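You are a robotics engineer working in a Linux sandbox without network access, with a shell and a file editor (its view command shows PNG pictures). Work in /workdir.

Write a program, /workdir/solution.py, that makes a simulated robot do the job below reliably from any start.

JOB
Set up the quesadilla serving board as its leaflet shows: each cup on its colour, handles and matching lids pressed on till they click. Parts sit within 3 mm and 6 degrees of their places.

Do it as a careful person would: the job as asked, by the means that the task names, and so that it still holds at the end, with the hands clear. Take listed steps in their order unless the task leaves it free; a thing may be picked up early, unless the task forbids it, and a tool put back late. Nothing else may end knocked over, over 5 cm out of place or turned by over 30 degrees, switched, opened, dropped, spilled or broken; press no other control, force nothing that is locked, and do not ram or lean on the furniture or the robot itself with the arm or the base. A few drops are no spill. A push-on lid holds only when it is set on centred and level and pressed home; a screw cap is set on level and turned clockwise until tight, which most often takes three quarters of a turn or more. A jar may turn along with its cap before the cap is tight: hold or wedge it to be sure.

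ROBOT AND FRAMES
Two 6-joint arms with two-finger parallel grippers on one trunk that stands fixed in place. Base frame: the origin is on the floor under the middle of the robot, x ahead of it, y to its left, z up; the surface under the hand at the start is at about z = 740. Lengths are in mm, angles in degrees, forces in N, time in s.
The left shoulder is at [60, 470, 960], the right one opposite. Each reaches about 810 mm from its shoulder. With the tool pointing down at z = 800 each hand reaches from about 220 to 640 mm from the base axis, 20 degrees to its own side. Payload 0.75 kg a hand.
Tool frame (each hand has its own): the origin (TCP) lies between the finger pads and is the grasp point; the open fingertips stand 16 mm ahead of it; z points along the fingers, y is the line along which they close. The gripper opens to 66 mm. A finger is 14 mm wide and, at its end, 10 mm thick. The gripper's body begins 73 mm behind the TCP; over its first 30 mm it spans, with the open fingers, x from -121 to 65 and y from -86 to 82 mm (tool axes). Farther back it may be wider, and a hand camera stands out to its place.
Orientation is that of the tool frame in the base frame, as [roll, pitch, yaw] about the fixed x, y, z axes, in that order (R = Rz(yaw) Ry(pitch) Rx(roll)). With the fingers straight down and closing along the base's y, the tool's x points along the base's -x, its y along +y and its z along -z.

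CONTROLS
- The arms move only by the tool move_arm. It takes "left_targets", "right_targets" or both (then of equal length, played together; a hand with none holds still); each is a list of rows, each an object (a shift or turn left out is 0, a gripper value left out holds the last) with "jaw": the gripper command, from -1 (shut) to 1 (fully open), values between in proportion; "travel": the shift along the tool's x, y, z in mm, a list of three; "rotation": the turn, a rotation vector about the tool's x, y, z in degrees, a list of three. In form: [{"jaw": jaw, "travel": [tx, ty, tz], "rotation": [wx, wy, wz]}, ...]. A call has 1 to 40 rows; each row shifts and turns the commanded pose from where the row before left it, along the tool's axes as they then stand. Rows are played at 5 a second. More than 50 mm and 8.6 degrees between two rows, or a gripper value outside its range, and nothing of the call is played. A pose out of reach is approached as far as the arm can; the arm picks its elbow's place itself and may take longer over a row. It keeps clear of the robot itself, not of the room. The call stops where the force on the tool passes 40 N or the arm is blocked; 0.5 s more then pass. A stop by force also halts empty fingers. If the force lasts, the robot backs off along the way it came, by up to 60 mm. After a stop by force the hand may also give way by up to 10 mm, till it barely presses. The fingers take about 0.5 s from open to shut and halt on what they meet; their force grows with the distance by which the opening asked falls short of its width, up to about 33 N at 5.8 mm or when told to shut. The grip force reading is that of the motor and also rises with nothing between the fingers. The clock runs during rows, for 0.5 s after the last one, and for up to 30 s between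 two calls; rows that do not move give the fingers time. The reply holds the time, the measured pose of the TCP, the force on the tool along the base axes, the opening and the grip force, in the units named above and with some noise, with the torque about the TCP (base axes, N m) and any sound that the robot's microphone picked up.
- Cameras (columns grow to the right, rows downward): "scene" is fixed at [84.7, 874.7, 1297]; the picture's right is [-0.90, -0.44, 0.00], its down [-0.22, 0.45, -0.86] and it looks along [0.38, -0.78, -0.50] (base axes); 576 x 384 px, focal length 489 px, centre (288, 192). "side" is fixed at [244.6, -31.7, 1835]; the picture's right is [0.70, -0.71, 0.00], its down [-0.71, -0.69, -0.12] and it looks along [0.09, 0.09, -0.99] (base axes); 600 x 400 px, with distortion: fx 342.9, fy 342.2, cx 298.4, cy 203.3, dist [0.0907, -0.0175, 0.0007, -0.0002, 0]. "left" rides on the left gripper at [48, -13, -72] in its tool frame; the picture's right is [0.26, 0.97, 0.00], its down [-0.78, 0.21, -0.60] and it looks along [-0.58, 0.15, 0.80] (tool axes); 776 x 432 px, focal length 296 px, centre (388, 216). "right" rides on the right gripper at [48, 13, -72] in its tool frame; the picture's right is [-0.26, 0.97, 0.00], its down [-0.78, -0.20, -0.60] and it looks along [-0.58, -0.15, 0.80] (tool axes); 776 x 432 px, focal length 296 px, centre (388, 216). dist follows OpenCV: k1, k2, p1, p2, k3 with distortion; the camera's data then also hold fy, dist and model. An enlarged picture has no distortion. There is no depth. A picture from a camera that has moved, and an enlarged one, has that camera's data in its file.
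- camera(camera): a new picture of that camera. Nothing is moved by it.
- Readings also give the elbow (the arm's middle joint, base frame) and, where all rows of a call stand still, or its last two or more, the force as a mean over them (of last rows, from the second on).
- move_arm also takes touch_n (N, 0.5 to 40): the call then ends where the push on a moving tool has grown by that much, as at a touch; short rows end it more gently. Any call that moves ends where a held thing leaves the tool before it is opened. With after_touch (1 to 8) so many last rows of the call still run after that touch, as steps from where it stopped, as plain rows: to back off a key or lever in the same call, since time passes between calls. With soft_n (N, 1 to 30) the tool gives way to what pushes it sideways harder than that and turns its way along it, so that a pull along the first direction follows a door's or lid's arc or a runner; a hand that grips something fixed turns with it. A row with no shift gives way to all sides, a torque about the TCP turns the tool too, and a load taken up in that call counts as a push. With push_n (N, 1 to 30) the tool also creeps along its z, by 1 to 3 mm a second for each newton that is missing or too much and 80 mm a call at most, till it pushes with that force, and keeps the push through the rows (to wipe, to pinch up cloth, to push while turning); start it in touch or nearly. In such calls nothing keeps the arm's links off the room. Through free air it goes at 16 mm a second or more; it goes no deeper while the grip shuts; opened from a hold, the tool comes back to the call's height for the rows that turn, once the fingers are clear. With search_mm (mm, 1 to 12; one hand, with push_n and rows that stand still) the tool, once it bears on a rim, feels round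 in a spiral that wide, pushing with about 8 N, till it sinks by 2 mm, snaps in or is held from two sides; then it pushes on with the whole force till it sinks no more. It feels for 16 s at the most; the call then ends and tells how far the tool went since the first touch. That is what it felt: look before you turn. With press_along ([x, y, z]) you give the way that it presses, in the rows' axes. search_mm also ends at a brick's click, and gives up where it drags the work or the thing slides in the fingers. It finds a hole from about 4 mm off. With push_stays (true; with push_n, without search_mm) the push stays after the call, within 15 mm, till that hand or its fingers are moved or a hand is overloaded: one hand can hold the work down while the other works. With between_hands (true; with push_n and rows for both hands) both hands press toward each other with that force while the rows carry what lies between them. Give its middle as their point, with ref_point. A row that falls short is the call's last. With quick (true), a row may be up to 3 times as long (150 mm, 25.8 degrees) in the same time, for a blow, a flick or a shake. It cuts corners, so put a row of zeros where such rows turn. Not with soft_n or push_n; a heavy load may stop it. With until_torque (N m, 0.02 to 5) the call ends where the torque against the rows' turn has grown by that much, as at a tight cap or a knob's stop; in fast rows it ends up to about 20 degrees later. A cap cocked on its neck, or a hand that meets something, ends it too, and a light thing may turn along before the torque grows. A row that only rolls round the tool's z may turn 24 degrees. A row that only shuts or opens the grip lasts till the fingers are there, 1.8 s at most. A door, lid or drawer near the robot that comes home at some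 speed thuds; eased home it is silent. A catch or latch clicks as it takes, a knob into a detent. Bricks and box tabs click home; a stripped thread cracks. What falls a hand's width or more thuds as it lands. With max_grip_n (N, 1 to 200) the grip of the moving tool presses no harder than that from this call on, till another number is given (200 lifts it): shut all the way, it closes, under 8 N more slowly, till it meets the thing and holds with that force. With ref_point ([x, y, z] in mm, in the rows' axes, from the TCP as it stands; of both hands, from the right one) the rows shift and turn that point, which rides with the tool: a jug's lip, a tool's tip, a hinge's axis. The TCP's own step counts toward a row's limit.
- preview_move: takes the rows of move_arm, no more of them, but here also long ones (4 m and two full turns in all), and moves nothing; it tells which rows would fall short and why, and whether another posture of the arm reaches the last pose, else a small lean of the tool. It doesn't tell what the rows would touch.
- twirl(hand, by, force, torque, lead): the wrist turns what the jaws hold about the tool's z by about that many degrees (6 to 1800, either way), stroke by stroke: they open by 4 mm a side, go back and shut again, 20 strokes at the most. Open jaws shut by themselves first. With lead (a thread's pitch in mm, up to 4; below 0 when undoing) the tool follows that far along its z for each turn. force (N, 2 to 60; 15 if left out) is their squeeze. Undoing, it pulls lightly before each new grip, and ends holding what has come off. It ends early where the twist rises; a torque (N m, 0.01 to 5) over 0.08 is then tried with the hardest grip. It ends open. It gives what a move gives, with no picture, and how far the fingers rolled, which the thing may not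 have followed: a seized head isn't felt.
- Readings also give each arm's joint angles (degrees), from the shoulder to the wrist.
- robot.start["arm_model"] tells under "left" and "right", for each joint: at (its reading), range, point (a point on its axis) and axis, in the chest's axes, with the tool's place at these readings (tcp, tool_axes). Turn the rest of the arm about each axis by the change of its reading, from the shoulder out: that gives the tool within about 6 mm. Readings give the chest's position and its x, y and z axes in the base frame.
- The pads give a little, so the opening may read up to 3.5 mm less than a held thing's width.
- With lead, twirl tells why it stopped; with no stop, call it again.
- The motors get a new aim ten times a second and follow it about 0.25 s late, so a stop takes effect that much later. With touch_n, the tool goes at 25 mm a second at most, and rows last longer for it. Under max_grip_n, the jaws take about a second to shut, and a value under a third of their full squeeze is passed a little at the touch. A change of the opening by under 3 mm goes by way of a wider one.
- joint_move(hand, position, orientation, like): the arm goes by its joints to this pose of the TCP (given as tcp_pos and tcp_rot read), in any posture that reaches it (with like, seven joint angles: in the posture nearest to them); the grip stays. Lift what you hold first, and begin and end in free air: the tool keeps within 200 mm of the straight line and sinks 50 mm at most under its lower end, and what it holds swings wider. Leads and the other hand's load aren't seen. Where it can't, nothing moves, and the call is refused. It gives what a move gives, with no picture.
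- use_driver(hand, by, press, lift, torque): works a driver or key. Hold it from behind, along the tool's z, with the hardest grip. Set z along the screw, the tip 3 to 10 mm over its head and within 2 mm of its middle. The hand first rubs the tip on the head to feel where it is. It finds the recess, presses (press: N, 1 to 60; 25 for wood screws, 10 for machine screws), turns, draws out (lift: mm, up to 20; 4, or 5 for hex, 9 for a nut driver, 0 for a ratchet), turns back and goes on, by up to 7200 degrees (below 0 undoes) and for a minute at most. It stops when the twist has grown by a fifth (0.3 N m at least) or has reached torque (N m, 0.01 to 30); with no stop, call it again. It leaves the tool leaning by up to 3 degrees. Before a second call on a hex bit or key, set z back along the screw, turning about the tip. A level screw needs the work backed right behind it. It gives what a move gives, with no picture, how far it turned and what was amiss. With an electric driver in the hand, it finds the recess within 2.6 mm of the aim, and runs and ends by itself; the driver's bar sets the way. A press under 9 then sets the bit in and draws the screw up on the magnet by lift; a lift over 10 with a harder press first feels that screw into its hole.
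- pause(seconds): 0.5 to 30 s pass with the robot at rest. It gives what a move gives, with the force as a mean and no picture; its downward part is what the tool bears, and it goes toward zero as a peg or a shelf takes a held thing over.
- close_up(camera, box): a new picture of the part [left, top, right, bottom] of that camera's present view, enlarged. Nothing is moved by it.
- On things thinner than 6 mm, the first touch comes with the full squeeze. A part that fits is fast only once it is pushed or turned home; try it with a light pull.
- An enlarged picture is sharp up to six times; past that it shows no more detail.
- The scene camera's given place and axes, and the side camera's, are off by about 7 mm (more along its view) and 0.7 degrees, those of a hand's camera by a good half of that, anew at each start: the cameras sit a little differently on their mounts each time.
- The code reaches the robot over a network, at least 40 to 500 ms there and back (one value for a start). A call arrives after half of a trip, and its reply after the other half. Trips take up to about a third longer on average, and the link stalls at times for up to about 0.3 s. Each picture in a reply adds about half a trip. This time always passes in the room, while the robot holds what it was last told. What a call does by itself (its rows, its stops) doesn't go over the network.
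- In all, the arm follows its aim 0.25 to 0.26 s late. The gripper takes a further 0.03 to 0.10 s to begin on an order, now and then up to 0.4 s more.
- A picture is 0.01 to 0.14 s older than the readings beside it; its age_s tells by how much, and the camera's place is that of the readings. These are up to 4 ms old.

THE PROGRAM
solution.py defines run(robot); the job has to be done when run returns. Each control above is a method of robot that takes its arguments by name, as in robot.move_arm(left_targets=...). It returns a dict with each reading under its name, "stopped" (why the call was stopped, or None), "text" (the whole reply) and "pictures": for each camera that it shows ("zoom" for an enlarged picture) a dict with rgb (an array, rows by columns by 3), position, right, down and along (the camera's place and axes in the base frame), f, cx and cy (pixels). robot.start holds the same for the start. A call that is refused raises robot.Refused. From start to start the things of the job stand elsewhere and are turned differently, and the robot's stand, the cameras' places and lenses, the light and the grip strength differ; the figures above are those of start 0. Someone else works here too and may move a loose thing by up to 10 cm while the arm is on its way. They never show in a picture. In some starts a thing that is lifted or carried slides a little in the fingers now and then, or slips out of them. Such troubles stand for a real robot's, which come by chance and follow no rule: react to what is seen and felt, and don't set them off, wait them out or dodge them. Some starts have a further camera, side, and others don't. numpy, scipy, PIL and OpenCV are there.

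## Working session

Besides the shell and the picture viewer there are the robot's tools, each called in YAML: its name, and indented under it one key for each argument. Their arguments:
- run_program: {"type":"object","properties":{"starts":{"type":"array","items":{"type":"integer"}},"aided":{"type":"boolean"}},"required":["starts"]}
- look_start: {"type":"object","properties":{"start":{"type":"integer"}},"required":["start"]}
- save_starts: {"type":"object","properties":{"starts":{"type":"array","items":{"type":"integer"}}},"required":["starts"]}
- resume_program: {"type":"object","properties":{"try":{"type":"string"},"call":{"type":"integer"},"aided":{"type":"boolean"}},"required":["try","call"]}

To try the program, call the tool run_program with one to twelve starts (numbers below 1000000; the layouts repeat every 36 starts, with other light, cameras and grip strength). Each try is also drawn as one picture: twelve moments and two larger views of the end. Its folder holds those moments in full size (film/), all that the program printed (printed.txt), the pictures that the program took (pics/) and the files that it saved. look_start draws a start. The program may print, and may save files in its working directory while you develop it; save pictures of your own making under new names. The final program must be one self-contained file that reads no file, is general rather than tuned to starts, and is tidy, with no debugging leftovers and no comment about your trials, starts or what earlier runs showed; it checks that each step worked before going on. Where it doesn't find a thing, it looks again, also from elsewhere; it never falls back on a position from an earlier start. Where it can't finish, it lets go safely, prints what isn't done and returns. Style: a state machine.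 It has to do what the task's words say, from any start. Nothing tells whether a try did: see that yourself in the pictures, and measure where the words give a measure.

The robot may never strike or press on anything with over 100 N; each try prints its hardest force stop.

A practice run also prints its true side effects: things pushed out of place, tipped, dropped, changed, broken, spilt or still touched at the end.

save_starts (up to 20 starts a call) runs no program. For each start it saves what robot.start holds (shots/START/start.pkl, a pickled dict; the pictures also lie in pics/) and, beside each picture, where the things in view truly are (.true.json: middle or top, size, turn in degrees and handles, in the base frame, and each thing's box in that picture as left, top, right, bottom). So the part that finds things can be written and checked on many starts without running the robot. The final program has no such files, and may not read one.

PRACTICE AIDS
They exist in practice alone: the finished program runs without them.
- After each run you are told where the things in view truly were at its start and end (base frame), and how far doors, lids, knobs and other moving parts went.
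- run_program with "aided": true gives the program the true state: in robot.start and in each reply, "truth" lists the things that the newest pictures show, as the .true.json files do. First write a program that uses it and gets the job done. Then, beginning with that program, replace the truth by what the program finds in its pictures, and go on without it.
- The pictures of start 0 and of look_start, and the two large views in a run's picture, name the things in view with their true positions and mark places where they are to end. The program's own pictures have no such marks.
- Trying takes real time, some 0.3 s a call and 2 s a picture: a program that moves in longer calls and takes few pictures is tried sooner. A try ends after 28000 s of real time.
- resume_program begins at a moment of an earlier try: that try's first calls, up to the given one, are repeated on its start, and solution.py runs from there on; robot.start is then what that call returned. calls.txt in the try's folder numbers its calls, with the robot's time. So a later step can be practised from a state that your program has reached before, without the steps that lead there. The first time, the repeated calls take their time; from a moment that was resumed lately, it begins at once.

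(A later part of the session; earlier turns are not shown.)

```bash
cd /workdir/dev; cat p3_seeing.py p5_plan.py p6_world.py
```

```text
# ---------------------------------------------------------------- finding things

class Plan:
    """A level grid over a part of the table, onto which views are laid."""

    def __init__(self, x0, x1, y0, y1, cell):
        self.cell, self.corner = cell, np.array([x0, y0], float)
        self.y, self.x = np.mgrid[y0:y1:cell, x0:x1:cell]

    def lay(self, view, image, z):
        """The image as it lies on the plane at height z, and where that plane is in sight."""
        points = np.stack([self.x, self.y, z + 0 * self.x], -1)
        pixels = view.project(points).astype(np.float32)
        ahead = (points - view.eye) @ view.frame[:3, 2] > 30
        free = cv2.remap(view.free, pixels, None, cv2.INTER_NEAREST, borderValue=0) * ahead
        return cv2.remap(image, pixels, None, cv2.INTER_LINEAR, borderMode=cv2.BORDER_REPLICATE), free.astype(np.float32)

    def correlate(self, maps, points, weights, yaw):
        """For each place of a turned pattern of points: the sum of the maps under them, with their weights."""
        cells = np.rint(apply(turn(2, yaw), points)[:, :2] / self.cell).astype(int)
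        half = np.abs(cells).max()
        total = 0
        for image, weight in zip(maps, weights):
            kernel = np.zeros((2 * half + 1, 2 * half + 1), np.float32)
            np.add.at(kernel, (cells[:, 1] + half, cells[:, 0] + half), weight)
            total = total + cv2.filter2D(image, -1, kernel, borderType=cv2.BORDER_CONSTANT)
        return total

    def peaks(self, scores, yaws, z, count, apart):
        """The best poses in a stack of score maps, one for each yaw."""
        scores = np.array(scores)
        best, found = scores.max(0), []
        for _ in range(count):
            row, column = np.unravel_index(best.argmax(), best.shape)
            x, y = self.x[row, column], self.y[row, column]
            found.append((float(best[row, column]), flat(x, y, z, yaws[scores[:, row, column].argmax()])))
            best[np.hypot(self.x - x, self.y - y) < apart] = -np.inf
        return found


def sweep_board(view, plan, yaws, marks):
    """Poses at which the board's marks match the slopes of brightness and redness in a view."""
    image, free = plan.lay(view, view.smooth(1.0), BOARD_Z - 2)
    image, free = cv2.GaussianBlur(image, (0, 0), 1.0), cv2.erode(free, np.ones((3, 3)))
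    maps = []
    for channel in (0, 1):
        slope = [cv2.Sobel(image[..., channel], -1, *order) / 8 for order in ((1, 0), (0, 1))]
        maps += [s / (np.hypot(*slope) + 0.05) * free for s in slope]
    scores = []
    for yaw in yaws:
        inward = apply(turn(2, yaw), marks[:, 6:9])
        weights = [inward[:, axis] * marks[:, 9 + channel] * marks[:, 12] for channel in (0, 1) for axis in (0, 1)]
        scores.append(plan.correlate(maps, marks[:, :3], weights, yaw) / marks[:, 12].sum())
    return plan.peaks(scores, yaws, BOARD_Z, 4, 20)


def about(frame, T, sigma):
    """Nudges of T that amount to nudges of another frame with the given standard deviations."""
    D = inv(frame) @ T
    R, p = D[:3, :3].T, D[:3, 3]
    swing = np.cross(np.eye(3), p).T * RAD
    return np.block([[R, R @ swing], [np.zeros((3, 3)), R]]) * np.asarray(sigma, float)


class Calibration:
    """What turns one arm's readings into true poses: joint offsets, a last small nudge, the camera's mount."""

    SPREAD = np.array([1.5, 1.5, 1.5, 2.5, 2.5, 2.5, 1.0, 1.0, 1.0, 0.3, 0.3, 0.3])

    def __init__(self, hand):
        self.hand, self.values, self.mount = hand, np.zeros(12), nominal_mount(hand)

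    def true(self, reading, values=None):
        values = self.values if values is None else values
        return nudge(forward(self.hand, inverse(self.hand, reading) + values[:6]), values[6:])

    def reading(self, true):
        return forward(self.hand, inverse(self.hand, true @ inv(nudge(np.eye(4), self.values[6:]))) - self.values[:6])

    def view(self, picture, hand_shape):
        reading = camera_frame(picture) @ inv(nominal_mount(self.hand))
        tool = self.true(reading)
        view = View(picture, tool @ self.mount, [(hand_shape, tool)])
        view.reading, view.tool = reading, tool
        return view

    def fit_mount(self, picture, opening):
        """Finds the camera's place on the hand from the fingers' outline."""
        nominal = nominal_mount(self.hand)
        fit = track([View(picture, nominal)], fingers(opening, True), np.eye(4), [4, 3, 4, 0.35, 0.35, 0.35])
        if fit.support > 0.65:
            self.mount = inv(fit.T) @ nominal
        return fit.support > 0.65


class Sighting:
    """The board's pose in a hand's tool frame, at a reading of that arm."""

    def __init__(self, calibration, view, fit):
        self.calibration, self.reading, self.board = calibration, view.reading, inv(view.tool) @ fit.T
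        noise = about(view.tool, fit.T, [0.4, 0.4, 0.4, 0.12, 0.12, 0.12])
        covariance = np.linalg.inv(fit.information + 1e-4 * np.eye(6)) + noise @ noise.T
        self.whiten = np.linalg.cholesky(np.linalg.inv(covariance)).T


def calibrate(calibrations, sightings, board):
    """Adjusts both arms and the board's place to all sightings; returns the board and each sighting's misfit."""
    def misfits(x):
        placed = flat(x[0], x[1], BOARD_Z, x[2])
        values = {c: x[3 + 12 * i:15 + 12 * i] for i, c in enumerate(calibrations)}
        return np.array([s.whiten @ offset(s.calibration.true(s.reading, values[s.calibration]) @ s.board, placed)
                         for s in sightings])

    spread = np.tile(Calibration.SPREAD, len(calibrations))
    start = np.concatenate([[board[0, 3], board[1, 3], yaw_of(board)]] + [c.values for c in calibrations])
    x = least_squares(lambda x: np.r_[misfits(x).ravel(), x[3:] / spread], start, xtol=1e-5, ftol=1e-5).x
    for i, calibration in enumerate(calibrations):
        calibration.values = x[3 + 12 * i:15 + 12 * i]
    return flat(x[0], x[1], BOARD_Z, x[2]), np.sqrt((misfits(x) ** 2).mean(1))


def ramp(value, zero, one):
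    return np.clip((value - zero) / (one - zero), 0, 1)


def colours(view):
    """How well each pixel fits each of the things' colours, judged against the table's colour in that view."""
    if not view.classes:
        features = view.smooth(0.8)
        laid, free = Plan(280, 720, -520, 480, 6.0).lay(view, features, TABLE_Z)
        sample = laid[free > 0]
        if len(sample) > 100:
            sample = sample[(sample[:, 2] > 0.09) & (np.abs(sample[:, 1] - 0.13) < 0.14)
                            & (sample[:, 0] > 0.8 * np.percentile(sample[:, 0], 85))]
        table = np.median(sample, 0) if len(sample) > 60 else np.array([1.9, 0.14, 0.2])
        light, red, yellow = (features[..., 0] / table[0]) ** 2, features[..., 1] - table[1], features[..., 2] - table[2]
        pale = ramp(yellow / table[2], -0.25, -0.55) * ramp(red, 0.08, 0.02) * ramp(red, -0.32, -0.24)
        view.classes = {
            "red": ramp(red, 0.3, 0.45) * ramp(yellow, 0.25, 0.1),
            "green": ramp(red, -0.14, -0.26) * ramp(yellow, -0.1, 0.02),
            "white": pale * ramp(light, 0.5, 0.75) * ramp(yellow, -0.42, -0.32),
            "grey": pale * ramp(light, 1.15, 0.95) * ramp(light, 0.2, 0.3) * ramp(red, -0.03, -0.09),
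            "black": ramp(light, 0.45, 0.3) * ramp(np.abs(red + 0.08), 0.2, 0.12) * ramp(yellow, 0.02, -0.06),
            "orange": ramp(yellow / table[2], 0.6, 1.5) * ramp(red, -0.12, -0.04) * ramp(light, 0.25, 0.45),
        }
    return view.classes


def patch(x0, x1, y0, y1, step=4.0):
    return np.array([(x, y, 0) for x in np.arange(x0, x1 + 0.1, step) for y in np.arange(y0, y1 + 0.1, step)])


def bar(x0, x1, y):
    """Points along both sides of a part, from x0 to x1 on either end."""
    return np.array([(x * sx, y * sy, 0) for x in np.arange(x0, x1 + 0.1, 3) for sx in (1, -1) for sy in (1, -1)])


DISC = np.vstack([ring(6, 6), ring(13, 12), ring(20, 18)])
# For each sort of thing: the yaws to try, and level layers (height, points with its colour, points without).
PATTERNS = {
    "cup": ((0,), [(28, DISC, ring(35, 30))]),
    "lid": ((0,), [(9, DISC, ring(33, 30))]),
    "handle": (range(0, 180, 8), [(35, bar(0, 45, 2), np.vstack([bar(0, 45, 17), bar(60, 66, 2)]))]),
    "quesadilla": (range(0, 180, 8), [(50, bar(0, 20, 1.5), bar(0, 20, 13)), (40, bar(28, 38, 1.5), bar(28, 38, 13)),
                                      (24, bar(44, 50, 1.5), bar(60, 66, 1.5))]),
    "rack": (range(0, 360, 6), [(18, np.vstack([patch(-66, 66, -92, -48), bar(66, 69, 0), bar(66, 69, 20)]),
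                                 np.vstack([patch(-70, 70, -108, -104), patch(80, 84, -95, 45), patch(-84, -80, -95, 45),
                                            patch(-70, 70, 56, 60)]))]),
}


def mosaic(views, plan, colour, z):
    """How well the colour fits each cell of a level plane, by the views that see it best."""
    total, weight = 0, 1e-3
    for view in views:
        image, free = plan.lay(view, colours(view)[colour].astype(np.float32), z)
        height = view.eye[2] - z
        distance = np.sqrt((plan.x - view.eye[0]) ** 2 + (plan.y - view.eye[1]) ** 2 + height ** 2)
        quality = free * (height / distance) ** 4 * (300 / distance) ** 2
        total, weight = total + image * quality, weight + quality
    return (total / weight).astype(np.float32)


def sweep_colour(views, plan, kind, count, floor=TABLE_Z):
    """The poses at which a thing's colour pattern fits best, with their scores."""
    yaws, layers = PATTERNS[kind.name]
    scores = 0
    for z, inside, outside in layers:
        image = mosaic(views, plan, kind.colour, floor + z)
        weights = np.r_[np.full(len(inside), 1 / len(inside)), np.full(len(outside), -1 / len(outside))] / len(layers)
        scores = scores + np.array([plan.correlate([image], np.vstack([inside, outside]), [weights], yaw) for yaw in yaws])
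    return plan.peaks(scores, yaws, floor, count, 20)


def best_views(views, shape, T, count, blockers=()):
    """The views that show most of a shape, most closely and from above."""
    points = apply(T, shape.corners[::max(1, len(shape.corners) // 24)])

    def worth(view):
        ray = view.eye - points.mean(0)
        return view.sees(points, blockers).mean() ** 3 * (ray[2] / norm(ray)) / max(norm(ray), 150)
    ranked = sorted(((worth(view), i) for i, view in enumerate(views)), reverse=True)[:count]
    return [views[i] for value, i in ranked if value > 0.25 * ranked[0][0] and value > 1e-4]


# ---------------------------------------------------------------- planning grips

class Room:
    """The things as obstacles for the hand. The fingers may nudge a part aside by the give."""

    def __init__(self, things, give):
        self.give = give
        self.cloud = np.vstack([apply(thing.T, thing.kind.shape.skin) for thing in things])
        self.slabs = [(thing.kind.shape.solids[0], inv(thing.T)) for thing in things if thing.kind in (BOARD, RACK)]

    def gap(self, solids, points, corners, give=0.0):
        gaps = [solid.depth(points).min(initial=99.0) + give for solid in solids] + [corners[:, 2].min() - TABLE_Z]
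        return min(gaps + [slab_.depth(apply(back, corners)).min() for slab_, back in self.slabs])

    def crowding(self, T, opening):
        """A cost for how near the fingers and the hand's body come to things."""
        points = apply(inv(T), self.cloud[np.linalg.norm(self.cloud - T[:3, 3], axis=1) < 190])
        mirrored = np.c_[points[:, 0], np.abs(points[:, 1]) - opening / 2, points[:, 2]]
        finger = self.gap(FINGER, mirrored[np.abs(points[:, 0]) < 45], apply(T, fingers(round(opening)).corners), self.give)
        corners = apply(T, np.vstack([solid.corners for solid in HAND_BODY]))
        body = self.gap(HAND_BODY, points[points[:, 2] < -45], corners)
        if finger < 0.5 or body < 3:
            return np.inf
        at_leaflet = (corners[:, 0] - 0.3 * (corners[:, 2] - TABLE_Z)).max() - 700
        return (6 * ramp(finger, 6, 0) ** 2 + 6 * ramp(body, 16, 2) ** 2 + 8 * ramp(at_leaflet, 0, 50) ** 2
                + 3 * ramp(corners[:, 2].min(), 785, 755))


Grip = collections.namedtuple("Grip", "cost pose opening")
Carry = collections.namedtuple("Carry", "cost hand grip held")
NO_GRIP, NO_CARRY = Grip(np.inf, None, None), Carry(np.inf, None, None, None)
PADS = shift(*FINGERTIP - (0, 0, 7))


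def grip_on(kind, lean, twist=0.0):
    """A way to grip a part, with the tool's pose in the part's frame. The tool leans about the line along
    which the jaws close. If it is also twisted about the upright, the closing jaws turn the part that much."""
    G = flat(0, 0, kind.grip_z, twist) @ turn(1, -lean) @ pose(DOWN) @ inv(PADS)
    return Grip(2.0 * bool(twist) + (twist / 18) ** 2, G, kind.width + kind.spare + 0.6 * abs(twist))


def clamped(held, G):
    """A part's pose in the hand for a grip G. From the planned grip it can only slide in the plane of the pads."""
    return inv(nudge(held, offset(held, G) * (1, 0, 1, 0, 1, 0)))


def letting_go(kind, held):
    return Grip(0.0, held, kind.width + kind.spare * (1.0 if kind.name == "cup" else 0.6))


def looking(hand, kind, T, near):
    """Where the tool halts to look at what it is to grip at pose T. From far it sees both ends of a quesadilla."""
    up, back, aside = (14, 18, 0) if near else (20, 50, 30 * (kind is QUESADILLA))
    return drawn_in(hand, shift(z=up) @ T @ shift(x=aside, z=-back))


def strain(hand, T):
    """A cost for how near to its limits the arm comes at a pose and while lifting from it."""
    if not (can_reach(hand, T) and can_reach(hand, shift(z=45) @ T)
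            and within_limits(inverse(hand, drawn_in(hand, shift(z=105) @ T)), 3.0)):
        return np.inf
    q = inverse(hand, T)
    return 3 * ramp(norm(wrist(hand, T)), 540, REACH) ** 2 + (q[5] / 150) ** 4 + (q[3] / 110) ** 4 + ramp(q[4], 40, 12)


def stance(room, hand, kind, T, grips, leaving):
    """The cheapest of the grips on a part that is at a pose; the part's symmetry adds more of them."""
    options = [Grip(cost + strain(hand, T @ turn(2, yaw) @ G), turn(2, yaw) @ G, opening)
               for cost, G, opening in grips for yaw in kind.turns]
    best = NO_GRIP
    for cost, G, opening in sorted(options, key=lambda option: option.cost):
        if cost >= best.cost:
            break
        cost += room.crowding(T @ G, opening)
        if cost < best.cost and not leaving:
            cost += 0.5 * sum(room.crowding(looking(hand, kind, T @ G, near), WIDE_OPEN) for near in (True, False))
        if cost < best.cost:
            best = Grip(cost, G, opening)
    return best


def plan_carry(room, kind, source, target, twists=(0,), limit=np.inf):
    """The cheapest way for one hand to take a part from one pose to another."""
    best = NO_CARRY
    for lean in kind.leans:
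        base, held = (lean / 25) ** 2, grip_on(kind, lean).pose
        for hand in HANDS:
            if base < min(best.cost, limit):
                cost = base + stance(room, hand, kind, target, [letting_go(kind, held)], True).cost
                if cost < min(best.cost, limit):
                    grip = stance(room, hand, kind, source, [grip_on(kind, lean, twist) for twist in twists], False)
                    if cost + grip.cost < min(best.cost, limit):
                        ways = [turn(2, yaw) @ held for yaw in kind.turns]
                        best = Carry(cost + grip.cost, hand, grip, min(ways, key=lambda G: norm(offset(G, grip.pose)[3:])))
    return best


def twists_of(world, part):
    """How far a part can be turned where it stands."""
    if part.carrier or part.kind.round:
        return (0,)
    return [0] + [twist for twist in (12, -12, 24, -24, 36, -36, 48, -48) if world.is_free(part, part.T @ turn(2, twist))]


def plan_move(world, parts, goal, stops, give):
    """Which of the parts to take, how, and where to: to the goal, or first to a stop from which it can be passed on."""
    best, cost, kind = (None, None, None), np.inf, goal.kind
    rooms = {part: Room(world.things(part), give) for part in parts}
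    for part in parts:
        carry = plan_carry(rooms[part], kind, part.T, goal.T, twists_of(world, part), cost)
        if carry.cost < cost:
            best, cost = (part, carry, goal), carry.cost
    for part in (part for part in parts if part.carrier is not world.board or cost == np.inf):
        for stop in stops if cost > 9 else ():
            onward = plan_carry(rooms[part], kind, stop.T, goal.T, limit=cost - 5)
            if onward.hand:
                carry = plan_carry(rooms[part], kind, part.T, stop.T, twists_of(world, part), cost - 5 - onward.cost)
                if carry.hand:
                    best, cost = (part, carry, stop), carry.cost + onward.cost + 5
    return best


# ---------------------------------------------------------------- what is known of the table

def upright(T, z):
    return flat(T[0, 3], T[1, 3], z, yaw_of(T))


class World:
    """The board, the rack and the parts, as far as they have been found."""

    def __init__(self):
        self.board, self.rack = Thing(BOARD), Thing(RACK)
        self.parts = [Thing(kind, local, self.rack) for kind, local in RACK_SEATS]
        self.parts += [Thing(kind) for step in LEAFLET_STEPS for kind, _ in step if kind.colour]
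        self.board_yaw, self.mistaken = 0.0, []

    def things(self, *left_out):
        return [thing for thing in [self.board, self.rack] + self.parts if thing.located and thing not in left_out]

    def missing(self):
        return [thing for thing in [self.board, self.rack] + self.parts if thing.local is None]

    def riders(self, thing):
        return [part for part in self.parts if part.carrier is thing]

    def shape(self, thing):
        """A thing's shape, together with all that stands in it."""
        return Group([(thing.kind.shape, np.eye(4))] + [(part.kind.shape, part.local) for part in self.riders(thing)])

    def blockers(self, thing, T):
        return [(other.kind.shape, other.T) for other in self.things(thing, *self.riders(thing)) if apart(other.T, T) < 260]

    def fit(self, views, thing, T, sigma):
        return track(views, self.shape(thing), T, sigma, self.blockers(thing, T))

    def fit_standing(self, views, thing, T, shifted, turned):
        """Fits a thing that stands on the table, allowing for what the calibration leaves."""
        T = upright(T, BOARD_Z if thing is self.board else TABLE_Z + 2 * (thing.kind is QUESADILLA))
        own = np.diag([shifted, shifted, 2.0 * (thing.kind is QUESADILLA), 0, 0, 0 if thing.kind.round else turned])
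        spread = np.hstack([own, about(views[-1].tool, T, [0, 0, 1.0, 0.2, 0.2, 0])])
        return self.fit(views, thing, T, spread[:, spread.any(0)])

    def candidates(self, views, plan, thing):
        if thing is self.board:
            outline = BOARD.shape.marks[BOARD.shape.marks[:, 12] == 0.5]
            yaws = self.board_yaw + np.arange(-45, 46, 3)
            return [(1.0, T) for view in views for _, T in sweep_board(view, plan, yaws, outline)]
        wanted = sum(other.kind is thing.kind for other in self.parts)
        return sweep_colour(views, plan, thing.kind, 4 * wanted + 5) if thing.kind.colour else []

    def spot(self, views, plan, thing):
        """The likeliest poses of a thing in the views, each with its merit, best first."""
        found = []
        for score, T in self.candidates(views, plan, thing):
            near = best_views(views, self.shape(thing), T, 2) if score > 0.15 and self.is_free(thing, T) else []
            fits = [self.fit_standing([view], thing, T, 5, 5) for view in near]
            fits = [fit for fit in fits if fit.seen > 15]
            if fits:
                agreed = len(fits) == 2 and apart(fits[0].T, fits[1].T) < 8
                merit = np.mean([fit.support for fit in fits]) * min(1.0, 0.5 + score) * (1.0 if agreed else 0.8)
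                doubted = any(kind is thing.kind and apart(place, T) < 25 for kind, place in self.mistaken)
                found.append((merit - 0.15 * doubted, fits[0].T))
        return sorted(found, key=lambda item: -item[0])

    def find(self, views, plan, enough):
        """Looks for all missing things in the views. Returns places that are worth a closer look."""
        hints, spotted = [], {}
        for thing in self.missing():
            if thing.kind not in spotted:
                spotted[thing.kind] = self.spot(views, plan, thing)
            free = [(merit, T) for merit, T in spotted[thing.kind] if self.is_free(thing, T)]
            if free and free[0][0] > enough:
                thing.put(free[0][1])
            else:
                hints += [T[:3, 3] for merit, T in free[:2] if merit > 0.28]
        return hints

    def is_free(self, thing, T, *left_out):
        """Whether a thing at this pose would keep clear of the known ones."""
        corners = thing.kind.shape.corners
        core = apply(T, np.vstack([scale * corners + (1 - scale) * corners.mean(0) for scale in (0.2, 0.6)]))
        return not any(solid.depth(apply(inv(other.T), core)).min() < 0
                       for other in self.things(thing, *self.riders(thing), *left_out) for solid in other.kind.shape.solids)
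```

```bash
cd /workdir/dev; sed -n 1,290p p7_job.py
```

```text
# ---------------------------------------------------------------- the job

State = enum.Enum("State", "CALIBRATE SURVEY CHOOSE SEARCH APPROACH GRASP SHOW ALIGN INSERT RELEASE CHECK RECOVER INSPECT "
                           "FINISH DONE")
TRIES, SETBACKS = 8, 60
FOUND = 0.45
GIVES = (0.0, 3.0)
# How far each sort of part may be off after it has been put down: shifts and turns along its own axes.
PLAY = {"handle": (0.8, 0.8, 0.5, 0, 0, 1), "divider": (0.8, 0.8, 1.5, 0, 0, 1.5), "cup": (2.5, 2.5, 3, 7, 7, 0),
        "lid": (1.5, 1.5, 0.5, 0, 0, 0), "spoon": (0.5, 0.5, 0.5, 2, 2, 6), "quesadilla": (3, 3, 0.5, 1, 0, 2.5)}
CALIBRATION_SIGHTS = ((230, -50, 5), (220, 0, 35), (200, 100, 15), (210, 45, 28), (190, 10, 12))
SURVEY_SIGHTS = ((620, 70, 0), (640, 270, 0), (480, 290, 0), (330, 270, 0), (430, 250, 90))


class Job:
    """The state machine. Each state is a method that returns the next state."""

    def __init__(self, robot):
        self.robot, self.world = robot, World()
        self.arms = {hand: Arm(robot, hand) for hand in HANDS}
        self.arm = self.arms["right"]
        self.seats = [Seat(kind, local, self.world.board, kind.depth, n)
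                      for n, step in enumerate(LEAFLET_STEPS) for kind, local in step]
        self.pictures, self.hints, self.unchecked, self.loosened = [], [], [], set()
        self.goal = self.seat = self.origin = self.part = self.carry = self.aim = None
        self.calibrated = self.touched = False
        self.setbacks = self.inspections = self.shows = 0
        self.failed = None

    def run(self):
        state = State.CALIBRATE
        while state is not State.DONE:
            try:
                state = self.step(state)
            except (Trouble, self.robot.Refused) as trouble:
                print(f"{state.name}: {trouble}")
                self.setbacks, self.failed = self.setbacks + 1, state
                state = State.DONE if state is State.FINISH else State.RECOVER if self.setbacks < SETBACKS else State.FINISH

    def step(self, state):
        return getattr(self, state.name.lower())()

    # ---- looking

    def use(self, hand):
        """Makes room for one arm by parking the other."""
        if self.arm.hand != hand:
            try:
                self.arm.travel(parked(self.arm.hand))
            finally:
                self.switch()
        return self.arm

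    def switch(self):
        """Goes on with the other arm, and leaves this one where it is."""
        other = self.arms[OTHER[self.arm.hand]]
        other.take({**self.arm.reply, "text": ""})
        other.lose_command()
        self.arm = other

    def peer(self, point, distance, yaw=0.0, lean=0.0):
        """A view of a point from the hand in use, if it can reach a place for that."""
        arm = self.arm
        T = peering(arm.hand, point, distance, yaw, lean)
        if T is None:
            return None
        arm.travel(T, None if arm.load else WIDE_OPEN)
        view = arm.look()
        view.blockers += [(arm.load.kind.shape, arm.load.T)] if arm.load else []
        return view

    def lose(self, thing):
        """Gives up what is known of a thing's place, and looks there first."""
        self.hints.insert(0, thing.T[:3, 3])
        if thing is self.world.board:
            self.world.board_yaw = yaw_of(thing.T)
        thing.carrier = thing.local = None

    def refit(self, thing, views, shifted, turned):
        """Corrects the pose of a thing on the table by some views, or finds that it has gone."""
        fit = self.world.fit_standing(views, thing, thing.T, shifted, turned)
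        if fit.support < FOUND:
            self.world.mistaken.append((thing.kind, thing.T))
            self.lose(thing)
            raise Trouble(f"the {thing.kind.title} is not where it was")
        thing.put(fit.T)

    def fit_load(self, views, slide, pivot=0.0):
        """How the held part sits between the fingers, if it may have slid by about so much and pivoted."""
        part, pads = self.arm.load, views[0].tool @ PADS
        T = pads @ turn(1, pivot) @ inv(PADS) @ clamped(self.carry.held, inv(part.local))
        rock = 0.8 if part.kind.round else 0.5
        spread = about(pads, T, [slide, 0.4, slide, rock, 1.4 * slide, rock])
        spread[5] *= not part.kind.round
        return self.world.fit(views, part, T, spread)

    def refit_load(self, view):
        """Corrects the held part's pose a little, or finds that it has moved by more than one view can tell."""
        part = self.arm.load
        near, far = self.fit_load([view], 1.0), self.fit_load([view], 5.0)
        gain = max(far.support, 0.5) - near.support
        if gain > 0.1 + 0.15 * self.shows and (moved(part.kind.shape, near.T, far.T) > 2 or near.support < 0.4):
            raise Trouble(f"the {part.kind.title} seems to have moved in the fingers")
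        if near.support > 0.35:
            part.put(near.T, self.arm)

    # ---- finding the things

    def calibrate(self):
        """Finds the board and, by views of it from many sides, where each hand truly is."""
        self.pictures, sightings, board = [], [], None
        for hand in HANDS:
            arm, side = self.use(hand), SIDE[hand]
            first = (400, (40, 160, -80)[self.setbacks % 3], BOARD_Z) if board is None else board[:3, 3]
            for yaw in (45, -20, 90):
                if self.peer(first, 320, yaw * side, 14) and arm.calibration.fit_mount(arm.picture, round(arm.opening)):
                    break
            view = arm.calibration.view(arm.picture, fingers(round(arm.opening)))
            if board is None:
                board = sweep_board(view, Plan(200, 640, -340, 340, 3.0), np.arange(0, 360, 4), BOARD.shape.marks)[0][1]
            board = self.sight_board(view, board, sightings)
            for x, y, yaw in SURVEY_SIGHTS:
                point = (x, board[1, 3] + y * side - 40 * (side < 0), TABLE_Z)
                if self.peer(point, 300, yaw * side - heading(hand, point), 8 * (x > 600)):
                    self.pictures.append((arm, arm.picture))
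        self.world.board.put(board)
        self.calibrated = True
        return State.SURVEY

    def sight_board(self, view, board, sightings):
        """Adds the sightings of the arm in use, beginning with the given view; returns the board's pose."""
        arm, count, misses = self.arm, 0, 0
        for sight in (None,) + CALIBRATION_SIGHTS:
            view = self.peer(board[:3, 3], sight[0], sight[1] * SIDE[arm.hand], sight[2]) if sight else view
            if view:
                self.pictures.append((arm, arm.picture))
                spread = np.array([8, 8, 8, 2.5, 2.5, 2.5]) * (0.4 if count else 1)
                fit = track([view], BOARD.shape, board, about(view.tool, board, spread))
                if fit.support < 0.6:
                    misses += 1
                else:
                    sightings.append(Sighting(arm.calibration, view, fit))
                    board, misfit = calibrate([each.calibration for each in self.arms.values()], sightings, board)
                    count += 1
            if misses > 1 or count and misfit.max() > 3:
                raise Trouble("the views of the board do not agree")
        if count < 3:
            raise Trouble(f"the {arm.hand} hand sees too little of the board")
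        return board

    def survey(self):
        """Finds the parts in the pictures taken so far."""
        views = [arm.calibration.view(picture, fingers(round(WIDE_OPEN))) for arm, picture in self.pictures]
        middle = self.world.board.T[1, 3]
        self.hints = self.world.find(views, Plan(220, 780, middle - 540, middle + 440, 3.0), 0.52)
        return State.CHOOSE

    def search(self):
        """Looks for the missing things at the next likely place."""
        x, y = self.hints.pop(0)[:2]
        if not self.arm.load and y * SIDE[self.arm.hand] < (-110 if x < 520 else -30):
            self.use("left" if y > 0 else "right")
        views = [self.peer((x, y, TABLE_Z), 330, yaw, 10) for yaw in (-50, 50)]
        views = [view for view in views if view]
        if views:
            self.world.find(views, Plan(max(x - 260, 200), min(x + 260, 780), y - 260, y + 260, 3.0), 0.46)
        return State.CHOOSE

    def comb(self):
        """Plans a search of the whole table."""
        places = [np.array([x, y]) for x in (370, 600) for y in range(-540, 541, 180)]
        self.hints = sorted(places, key=lambda place: (place[1] * SIDE[self.arm.hand] < 0, abs(place[1])))

    # ---- deciding

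    def choose(self):
        """Decides which part goes where next, and by which hand."""
        world = self.world
        if not world.missing():
            self.hints = []
        if self.hints:
            return State.SEARCH
        if self.arm.load:
            return self.go_on_with_load()
        self.note_pops()
        if self.unchecked and world.board.located:
            return State.CHECK
        due = [seat for seat in self.seats if not seat.part and seat.tries < TRIES and not self.lacks_cup(seat)]
        if not due:
            return State.INSPECT
        due = [seat for seat in due if seat.step == due[0].step]
        seated = [seat.part for seat in self.seats]
        loose = [part for part in world.things(*seated) if any(part.kind is seat.kind for seat in due)]
        ready = [seat for seat in due if any(part.kind is seat.kind for part in loose)]
        if not ready or not world.board.located:
            for seat in due:
                seat.tries += TRIES // 2
            self.comb()
            return State.CHOOSE
        gaps = {seat: [apart(seat.T, part.T) for part in loose] for seat in ready}
        self.goal = goal = max(ready, key=lambda seat: (seat.tries > 0 and min(gaps[seat]) < 12, sum(gaps[seat])))
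        loose = [part for part in loose if part.kind is goal.kind]
        loose = [part for part in loose if apart(part.T, goal.T) < 12] or loose
        for give in GIVES:
            self.part, self.carry, self.seat = plan_move(world, loose, goal, self.stops(goal), give)
            if self.part:
                return State.APPROACH
        raise Trouble(f"no way found to bring a {goal.kind.title} to its place")

    def note_pops(self):
        """A pop means that a pressed part near the hand may have come loose: it is to be pressed again."""
        for place in [place for sound, place in self.arm.sounds if sound == "pop"]:
            for seat in self.seats:
                if seat.kind.clicks and seat.part and seat.part.located and apart(seat.T, place) < 100:
                    self.loosened.add(seat.part)
                    seat.part, seat.tries = None, seat.tries + 1
        self.arm.sounds = []

    def cup_under(self, seat):
        return next(other for other in self.seats if other.kind is CUPS[seat.kind.colour]).part

    def lacks_cup(self, seat):
        return seat.kind.name == "lid" and not self.cup_under(seat)

    def stops(self, goal):
        """Free places where a part can be put down on its way to the goal."""
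        kind, board, rack = goal.kind, self.world.board, self.world.rack
        stops = [Seat(kind, local, rack, RACK.height - local[2, 3]) for other, local in RACK_SEATS if other is kind]
        if kind in (DIVIDER, SPOON, QUESADILLA):
            stops += [seat for seat in self.seats if seat.kind is kind and seat is not goal]
        if kind.colour:
            stops += [Seat(kind, flat(u, v, 0, yaw), board) for u, v in ((-85, -72), (-85, 72), (-40, -72), (-40, 72))
                      for yaw in ((0,) if kind is not HANDLE else (0, 30, -30))]
        return [stop for stop in stops if stop.located and self.world.is_free(Thing(kind), stop.T, stop.carrier)]

    def delivery(self, seat):
        """The grip with which the held part can be brought to a seat."""
        part = self.arm.load
        grip = letting_go(part.kind, inv(part.local))
        for give in GIVES if seat.located else ():
            best = stance(Room(self.world.things(part), give), self.arm.hand, part.kind, seat.T, [grip], True)
            if best is not NO_GRIP:
                return best
        return NO_GRIP

    def go_on_with_load(self):
        """Goes on with the held part; if its place can't be reached, it is put down at a stop, or put back."""
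        goal, found = self.goal, self.world.board.located
        if not found and goal.tries < TRIES:
            goal.tries += TRIES // 2
            self.comb()
            return State.CHOOSE
        for seat in ([self.seat] + self.stops(goal) if found and goal.tries < TRIES else []) + [self.origin]:
            grip = self.delivery(seat)
            if grip is not NO_GRIP and goal.tries < 2 * TRIES:
                goal.tries += seat is not self.seat
                self.seat, self.aim = seat, shift(seat.correction) @ grip.pose @ self.arm.load.local
                return State.ALIGN
        return State.FINISH

    # ---- taking a part

    def approach(self):
        """Goes over the part, and makes sure of its pose from far and from near."""
        part, arm, grip = self.part, self.use(self.carry.hand), self.carry.grip.pose
        planned, views = part.T, []
        arm.travel(looking(arm.hand, part.kind, part.T @ grip, False), WIDE_OPEN)
        for near in (False, True):
            if near:
                arm.move(looking(arm.hand, part.kind, part.T @ grip, True), 14, rest=2)
            views = views * (part.kind is QUESADILLA) + [arm.look()]
            self.refit(part.carrier or part, views, *((1.5, 1.2) if near else (5, 4)))
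            if part.carrier is self.world.board:
                fit = self.world.fit(views, part, part.T, [2, 2, 0, 0, 0, 0 if part.kind.round else 2])
                part.put(fit.T, part.carrier)
            if apart(part.T, planned) > 12:
                return State.CHOOSE
        return State.GRASP

    def grasp(self):
        arm, part, grip = self.arm, self.part, self.carry.grip
        kind, T = part.kind, part.T @ grip.pose
        arm.move(shift(z=12) @ T @ shift(z=-8), 4, jaws=grip.opening, rest=2)
        arm.move(shift(z=5) @ T, 6)
        arm.settle(T, 1.8)
        slid = offset(grip.pose, inv(part.T) @ arm.tool)
        if norm(slid[:3]) > 5:
            raise Trouble(f"the hand does not get to the {kind.title}")
```

```bash
cd /workdir/dev; sed -n 290,560p p7_job.py
```

```text
            raise Trouble(f"the hand does not get to the {kind.title}")
        arm.set_jaws(0, kind.squeeze)
        if not arm.holds(kind):
            arm.play([{}] * 5)
        if not arm.holds(kind):
            self.lose(part)
            raise Trouble(f"the fingers missed the {kind.title}")
        sunk = part.carrier.kind.height - part.local[2, 3] if part.carrier else 0.0
        self.origin, self.shows = Seat(kind, part.local, part.carrier, sunk * (sunk > 3)), 0
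        arm.load, part.carrier, part.local = part, arm, clamped(self.carry.held, nudge(self.carry.held, slid))
        if part in self.loosened and apart(part.T, self.goal.T) < 5:
            arm.move(shift(z=5) @ arm.tool, 2.5, learn=False)
            if arm.press(20) or not arm.sounds:
                self.seat, self.aim = self.goal, inv(self.goal.T) @ self.origin.T
                return State.RELEASE
        arm.lift(45)
        if not arm.holds(kind):
            raise Trouble(f"the {kind.title} has left the fingers")
        return State.CHOOSE

    def show(self):
        """Has the other hand look at the held part from the side, to tell how it sits between the fingers."""
        arm, part = self.arm, self.arm.load
        side, hand_shape = SIDE[arm.hand], fingers(round(arm.opening), True)
        place = shift(420, 90 * side, CLEAR_Z + 15)
        poses = [place @ turn(2, yaw) @ inv(part.local) for yaw in range(0, 360, 10)]
        arm.travel(min(poses, key=lambda T: strain(arm.hand, T) - 20 * abs(T[1, 1])))
        own, point = arm.look(), apply(part.T, (0, 0, part.kind.height / 2))
        self.shows += 1
        self.switch()
        try:
            view = self.peer(point, 280, 90 * side - heading(self.arm.hand, point), 80)
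            arm.take({**self.arm.reply, "text": ""})
            tool = arm.tool
        finally:
            self.use(arm.hand)
        if view:
            fit = track([view], hand_shape, tool, [2.5, 1, 2.5, 0.3, 0.5, 0.3])
            view.frame = own.tool @ inv(fit.T if fit.support > FOUND else tool) @ view.frame
            view.blockers.append((fingers(round(arm.opening)), own.tool))
            fit = max((self.fit_load([own, view], 4.0, pivot) for pivot in (0, -15, 15, -30, 30)), key=lambda fit: fit.support)
            if fit.support > 0.35:
                part.local = inv(own.tool) @ fit.T
        return State.CHOOSE

    # ---- placing it

    def target(self):
        """The pose that the part is to have."""
        T = self.seat.T @ self.aim
        if self.seat is self.goal and self.seat.kind.name == "lid":
            T[:2, 3] = self.cup_under(self.seat).T[:2, 3]
        return T

    def above(self, height):
        """The tool's pose that holds the part so high over its place."""
        return shift(z=height) @ self.target() @ inv(self.arm.load.local)

    def height(self):
        return self.arm.load.T[2, 3] - self.target()[2, 3]

    def sight(self, shifted, turned):
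        """Measures the held part and its place in one picture."""
        arm, world = self.arm, self.world
        if not arm.holds(arm.load.kind):
            raise Trouble(f"the {arm.load.kind.title} has left the fingers")
        view = arm.look()
        self.refit_load(view)
        if self.seat.carrier:
            self.refit(self.seat.carrier, [view], shifted, turned)
        if self.seat is self.goal and self.seat.kind.name == "lid":
            cup = self.cup_under(self.seat)
            fit = world.fit([view], cup, cup.T, [0.7, 0.7, 0, 0, 0, 0])
            if fit.support > FOUND and fit.seen > 15:
                cup.put(fit.T, world.board)

    def align(self):
        """Carries the part over its place and brings it in line with it."""
        arm, depth = self.arm, self.seat.depth
        top = max(apply(thing.T, thing.kind.shape.corners)[:, 2].max() for thing in self.world.things(arm.load))
        arm.travel(self.above(max(top + 8 - self.target()[2, 3], depth + 26)))
        self.sight(3, 2)
        arm.move(self.above(depth + 11), 8)
        self.sight(1, 0.6)
        if self.height() > depth + 22:
            raise Trouble(f"something holds up the {arm.load.kind.title}")
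        arm.move(self.above(depth + 6), 3)
        return State.INSERT

    def insert(self):
        """Lowers the part into its place and, if it is of that sort, presses it home."""
        kind = self.seat.kind
        if self.seat is self.goal and kind.clicks:
            self.press_on()
        elif self.seat.depth and kind is not QUESADILLA:
            self.push_in()
        else:
            self.set_down()
        T = self.arm.load.T
        if not self.arm.clicked() and not (-9 < self.height() < 4 and apart(T, self.target()) < 6 and lean_of(T) < 9):
            raise Trouble(f"the {kind.title} does not go down into its place")
        return State.RELEASE

    def enter(self):
        """Lowers the part till it is just in its seat, or rests lightly on the rim."""
        self.arm.settle(self.above(self.seat.depth + 3), 1.0)
        if not self.arm.clicked():
            self.arm.move(self.above(self.seat.depth - 3.5), 1.5, learn=False)

    def feel(self, force):
        return self.arm.press(force, search_mm=3 + min(self.goal.tries, 4) / 2)

    def push_in(self):
        self.enter()
        self.arm.press(3)
        if self.height() > 4:
            self.feel(7)
            self.sight(1, 0.6)

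    def press_on(self):
        arm = self.arm
        self.enter()
        clicked = arm.clicked() or self.feel(14)
        if not clicked and self.height() < 3 and apart(arm.load.T, self.target()) < 3:
            clicked = arm.press(22)
        if not clicked:
            raise Trouble(f"the {self.seat.kind.title} did not click")

    def set_down(self):
        arm, depth = self.arm, self.seat.depth
        if depth:
            arm.settle(self.above(depth + 3), 1.3)
        arm.move(self.above(4), 3)
        arm.settle(self.above(1), 0.9)
        if self.height() > 3.5 and apart(arm.load.T, self.target()) < 3:
            arm.press(3)
        if self.height() > 3.5 and apart(arm.load.T, self.target()) < 3:
            self.feel(6)

    def release(self):
        arm, part, seat = self.arm, self.arm.load, self.seat
        if part in self.loosened:
            self.loosened.remove(part)
            arm.sounds = []
        arm.set_jaws(letting_go(part.kind, None).opening)
        part.put(self.target(), seat.carrier)
        self.touched = True
        arm.load, self.unchecked, T = None, [(part, seat)] if seat.carrier is self.world.board else [], arm.tool
        if seat is self.goal and part.kind.clicks:
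            seat.part = part
        arm.lift(32)
        arm.move(looking(arm.hand, part.kind, T, False), 15, jaws=WIDE_OPEN, rest=2, learn=False)
        return State.CHOOSE

    # ---- checking

    def check(self):
        """Looks whether parts of one sort have stayed where they were put."""
        kind = self.unchecked[0][0].kind
        checked = [(part, seat) for part, seat in self.unchecked if part.kind is kind]
        views = self.views_of([part for part, _ in checked])
        self.unchecked = [pair for pair in self.unchecked if pair not in checked]
        for part, seat in checked:
            seen = self.measure(views, part)
            if kind.clicks and seat.part:
                continue
            if seat.step is not None and (seat is self.goal or seat.part):
                seat.part = part if seen and self.is_in_place(part, seat) else None
                if not seat.part:
                    seat.tries += 1
                    seat.correction -= 0.7 * offset(seat.local, part.local)[0] * (kind is QUESADILLA)
            if not seen:
                print(f"A {kind.title} has not stayed where it was put.")
                self.lose(part)
        return State.CHOOSE

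    def views_of(self, parts):
        """Views of parts on the board, each brought in line with the board."""
        board, kind, views = self.world.board, parts[0].kind, []
        point = np.mean([apply(part.T, (0, 0, kind.height / 2)) for part in parts], 0)
        near = len(parts) == 1 and norm(self.arm.tool[:3, 3] - point) < 140
        if not near and point[1] * SIDE[self.arm.hand] < -120:
            self.use("left" if point[1] > 0 else "right")
        across = (yaw_of(board.T) - heading(self.arm.hand, point) + 90) % 180 - 90
        sights = [] if near and kind not in (SPOON, QUESADILLA) else [(170, across)] if near else [(220, across), (270, 0)]
        for sight in [None] * near + sights:
            view = self.peer(point, *sight) if sight else self.arm.look()
            if view:
                self.refit(board, [view], 2, 1)
                views.append((view, inv(board.T) @ view.frame))
        for view, frame in views:
            view.frame = board.T @ frame
        return [view for view, _ in views]

    def measure(self, views, part):
        """Corrects the pose of a part on the board; tells whether it is there, as far as the views show."""
        fit = self.world.fit(views, part, part.T, PLAY[part.kind.name])
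        if fit.seen < 10:
            return True
        if fit.support > FOUND:
            part.put(fit.T, self.world.board)
        return fit.support > 0.35

    def is_in_place(self, part, seat):
        """Whether a part is within its bounds; one with much play has to be well within them at first."""
        kind = part.kind
        bound = 1.9 if kind in (SPOON, QUESADILLA) and seat.tries < 4 and not seat.part else 2.9
        points = [(0, 0, 0), (0, 0, kind.height / 2)]
        away = np.linalg.norm(apply(part.local, points) - apply(seat.local, points), axis=1).max()
        turned = min(norm(offset(seat.local @ turn(2, yaw), part.local)[3:]) for yaw in (0, 180))
        return away < bound + kind.round and (lean_of(part.local) if kind.round else turned) < 2 * bound

    def recover(self):
        """After a setback: gets the hand clear, and notes a part that it has lost."""
        arm, part = self.arm, self.arm.load
        if self.goal:
            self.goal.tries += 1
        arm.play([{}] * 2)
        if part and part.kind.clicks and arm.clicked():
            return State.RELEASE
        if part and not arm.holds(part.kind):
            self.lose(part)
            arm.load = None
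        if not arm.load and arm.opening < WIDE_OPEN - 8:
            arm.set_jaws(arm.opening + 8)
        arm.anchored = False
        if arm.tool[2, 3] < CLEAR_Z + 20:
            arm.lift(40)
        if arm.load and self.failed in (State.ALIGN, State.INSERT):
            return State.SHOW
        return State.CHOOSE if self.calibrated else State.CALIBRATE

    def inspect(self):
        """Has the parts that stand loosely looked at once more, since placing one may have moved another."""
        self.inspections += 1
        if self.touched and self.inspections < 5:
            self.unchecked = [(seat.part, seat) for seat in self.seats if seat.part and seat.kind in (SPOON, QUESADILLA)]
        self.touched = False
        return State.CHOOSE if self.unchecked and self.world.board.located else State.FINISH

    def finish(self):
        """Puts down what is still held, takes the hands away and tells what isn't done."""
        arm = self.arm
        for seat in self.seats:
            if not seat.part:
                print(f"Not done: a {seat.kind.title} is not in its place.")
        if arm.load:
            for _ in range(4):
                arm.press(3)
            arm.set_jaws(arm.opening + 12)
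            arm.load = None
            arm.lift(40)
        arm.travel(parked(arm.hand))
        return State.DONE


def run(robot):
    Job(robot).run()
```

```bash
cd /workdir/dev; grep -n "def refit_load" -A22 /tmp/dev_backup_1650/p7_job.py; cat x1.py x3.py; cat ed.py; cat devlog.py; grep -rn -i "spoon" old/*.py | grep -i "grip\|Kind(" | head
```

```text
81:    def refit_load(self, view):
82-        """Finds how the held part sits between the fingers now."""
83-        part, fits = self.arm.load, []
84-        T = view.tool @ clamped(self.carry.held, inv(part.local))
85-        rock = 0.8 if part.kind.round else 0.5
86-        for slide in (1.0, 5.0):
87-            spread = about(view.tool @ PADS, T, [slide, 0.4, slide, rock, 1.4 * slide, rock])
88-            spread[5] *= not part.kind.round
89-            fits.append(self.world.fit([view], part, T, spread))
90-        fit = fits[fits[1].support > max(fits[0].support + 0.1, 0.5)]
91-        if fit.support > 0.35:
92-            part.put(fit.T, self.arm)
93-
94-    # ---- finding the things
95-
96-    def calibrate(self):
97-        """Finds the board and, by views of it from many sides, where each hand truly is."""
98-        self.pictures, sightings, board = [], [], None
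99-        for hand in HANDS:
100-            arm, side = self.use(hand), SIDE[hand]
101-            first = (400, (40, 160, -80)[self.setbacks % 3], BOARD_Z) if board is None else board[:3, 3]
102-            for yaw in (45, -20, 90):
103-                if self.peer(first, 320, yaw * side, 14) and arm.calibration.fit_mount(arm.picture, round(arm.opening)):
import rec, devlog
def run(robot):
    robot=rec.Recorder(robot); say=devlog.hook(globals(),robot); J=Job(robot); J.run(); print(robot.n,'calls',round(robot.t))
import rec, devlog, os
def run(robot):
    grasp=Job.grasp
    def g(s):
        r=grasp(s)
        return State.SHOW if r is State.CHOOSE else r
    if os.getcwd().endswith('start15'): Job.grasp=g
    robot=rec.Recorder(robot); say=devlog.hook(globals(),robot); J=Job(robot); J.run(); print(robot.n,'calls',round(robot.t))
def sub(path,*pairs):
    s=open(path).read()
    for a,b in pairs:
        assert s.count(a)==1,(path,a,s.count(a))
        s=s.replace(a,b)
    open(path,'w').write(s)
"dev only: logging hooks, applied to the solution's globals"
import numpy as np, cv2, os, dbg, types, time, builtins, pickle
np.set_printoptions(suppress=True,precision=1,linewidth=220,floatmode='fixed')
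def hook(g,robot,pics=True):
    S=types.SimpleNamespace(**g); Arm,World,Job=g['Arm'],g['World'],g['Job']
    os.makedirs('dbg',exist_ok=True); log=open('log.txt','w'); st={'quiet':0}
    def say(*a): print(robot.n,*a,file=log,flush=True)
    def pr(*a): say('!!',*a); builtins.print(robot.n,*a)
    g['say']=say; g['print']=pr
    follow=Arm.follow
    def f(s,poses,*a,**k):
        try: return follow(s,poses,*a,**k)
        finally:
            T=s.tool; W=poses[-1]
            say('move',s.hand[0],len(poses),W[:3,3],'err',T[:3,3]-W[:3,3],'%.1f'%S.norm(S.rotvec(T@S.inv(W))),'Fz',s.reply[s.hand+'_contact_force'][2],'op',s.opening,sound(s.reply))
    Arm.follow=f
    def sound(r):
        t=[l for l in r['text'].split('\n') if not l.startswith(('left_','right_','time_s','chest')) and l.strip() and 'joints allow' not in l]
        return ' | '.join(t).replace('; the commanded pose is now the measured one','').replace('tool went since the first touch','went').replace('it sank and bears again, or is held from two sides','sank')[:300]
    play=Arm.play
    def p(s,rows,**k):
        r=play(s,rows,**k)
        if k: say('play',' '.join('%s=%s'%(a,b) for a,b in k.items() if a!='press_along'),s.tool[:3,3],'op',s.opening,'grip',s.reply[s.hand+'_grip_force'],'F',np.array(s.reply[s.hand+'_contact_force']),sound(s.reply))
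        return r
    Arm.play=p
    fit=World.fit; cnt=[0]
    def w(s,views,thing,T,sigma,*a,**k):
        r=fit(s,views,thing,T,sigma,*a,**k)
        if st['quiet']: return r
        cnt[0]+=1
        say('fit',cnt[0],thing.kind.title,'sup %.2f seen %.0f share %.2f'%(r.support,r.seen,r.share),'d',S.offset(T,r.T),'at',r.T[:3,3])
        if pics:
            im=np.hstack([dbg.draw(S,v,[(s.shape(thing),r.T,s.blockers(thing,r.T))]+([(S.fingers(round(thing.carrier.opening),True),views[0].tool)] if v is not views[0] and isinstance(thing.carrier,Arm) else [])) for v in views[:2]]); cv2.putText(im,'%d #%d %s %.2f'%(robot.n,cnt[0],thing.kind.title,r.support),(5,425),0,.6,(0,255,0),2)
            cv2.imwrite('dbg/%03d.jpg'%cnt[0],im)
        return r
    World.fit=w
    track=g['track']
    def tr(views,shape,T,sigma,*a,**k):
        r=track(views,shape,T,sigma,*a,**k)
        if len(shape.corners)==len(S.fingers(10,True).corners): say('fingers sup %.2f seen %.0f'%(r.support,r.seen),S.offset(T,r.T))
        return r
    g['track']=tr
    spot=World.spot
    def sp(s,views,plan,thing,*a):
        st['quiet']+=1
        try: r=spot(s,views,plan,thing,*a)
        finally: st['quiet']-=1
        say('spot',thing.kind.title,' '.join('%.2f(%d,%d,%d)'%(m,T[0,3],T[1,3],S.yaw_of(T)) for m,T in r[:7])); return r
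    World.spot=sp
    look=Arm.look; snaps=open('snaps.pkl','wb')
    def lk(s):
        v=look(s); J=st.get('job')
        if J:
            W=J.world; allt=[W.board,W.rack]+W.parts
            pickle.dump(dict(n=robot.n,hand=s.hand,frame=v.frame,tool=v.tool,op=s.opening,state=st['state'],part=allt.index(J.part) if J.part else -1,truth=getattr(robot,'truth',None),cal=(s.calibration.values,s.calibration.mount),
              things=[(t.kind.title,t.T.copy() if t.located else None,'table' if t.carrier is None else 'hand' if isinstance(t.carrier,Arm) else t.carrier.kind.name) for t in allt]),snaps); snaps.flush()
        return v
    Arm.look=lk
    known={}
    def true_offset(seat):
        T=getattr(robot,'truth',None); T=T['things'] if isinstance(T,dict) else T or []
        for t in T:
            if t['name']=='serving board': known['B']=S.flat(*t['centre'][:2],764,t['yaw'])
        if 'B' not in known or not seat.located: return ''
        B=known['B']; B=B if abs((S.yaw_of(B)-S.yaw_of(seat.carrier.T)+180)%360-180)<90 else B@S.turn(2,180)
        B=S.flat(*B[:3,3],S.yaw_of(B)); P=B@seat.local@S.shift(z=seat.kind.height/2)
        c=[t for t in T if seat.kind.name in t['name'] and S.norm(np.array(t['centre'])-P[:3,3])<25]
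        return 'TRUE %s yaw %.0f tilt %s'%(S.apply(S.inv(P),c[0]['centre']),(c[0]['yaw']-S.yaw_of(B)+90)%180-90,c[0]['tilt']) if c else ''
    step=Job.step
    def stp(s,state):
        n=st['state']=state.name; st['job']=s
        if n=='APPROACH': say('=====',s.part.kind.title,'from',s.part.T[:3,3],'to',s.seat.local[:2,3],'' if s.seat is s.goal else 'RELAY',s.carry.hand,'cost %.1f lean %.0f open %.0f'%(s.carry.cost,180-S.lean_of(s.carry.held),s.carry.grip.opening))
        elif n=='RELEASE': say('--',n,'height %.1f'%s.height(),'off',(s.arm.load.T-s.target())[:2,3])
        elif n!='CHOOSE': say('--',n)
        before=list(s.unchecked); was=s.arm.load and s.arm.load.local
        r=step(s,state)
        if n=='SHOW': say('shown',s.arm.load.kind.title,S.offset(was,s.arm.load.local))
        for part,seat in before if n=='CHECK' else ():
            if (part,seat) not in s.unchecked: say('checked',part.kind.title,min((S.offset(seat.local@S.turn(2,a),part.local) for a in (0,180)),key=lambda e:S.norm(e[3:]) if not part.kind.round else 0) if part.located else 'LOST','ok' if seat.part else 'NOT OK' if seat is s.goal else '-',true_offset(seat))
        return r
    Job.step=stp
    return say
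old/p2_shapes.py:108:SPOON = Kind("spoon", spoon_shape(), None, 3.4, 68, 16, 200, 14)
```

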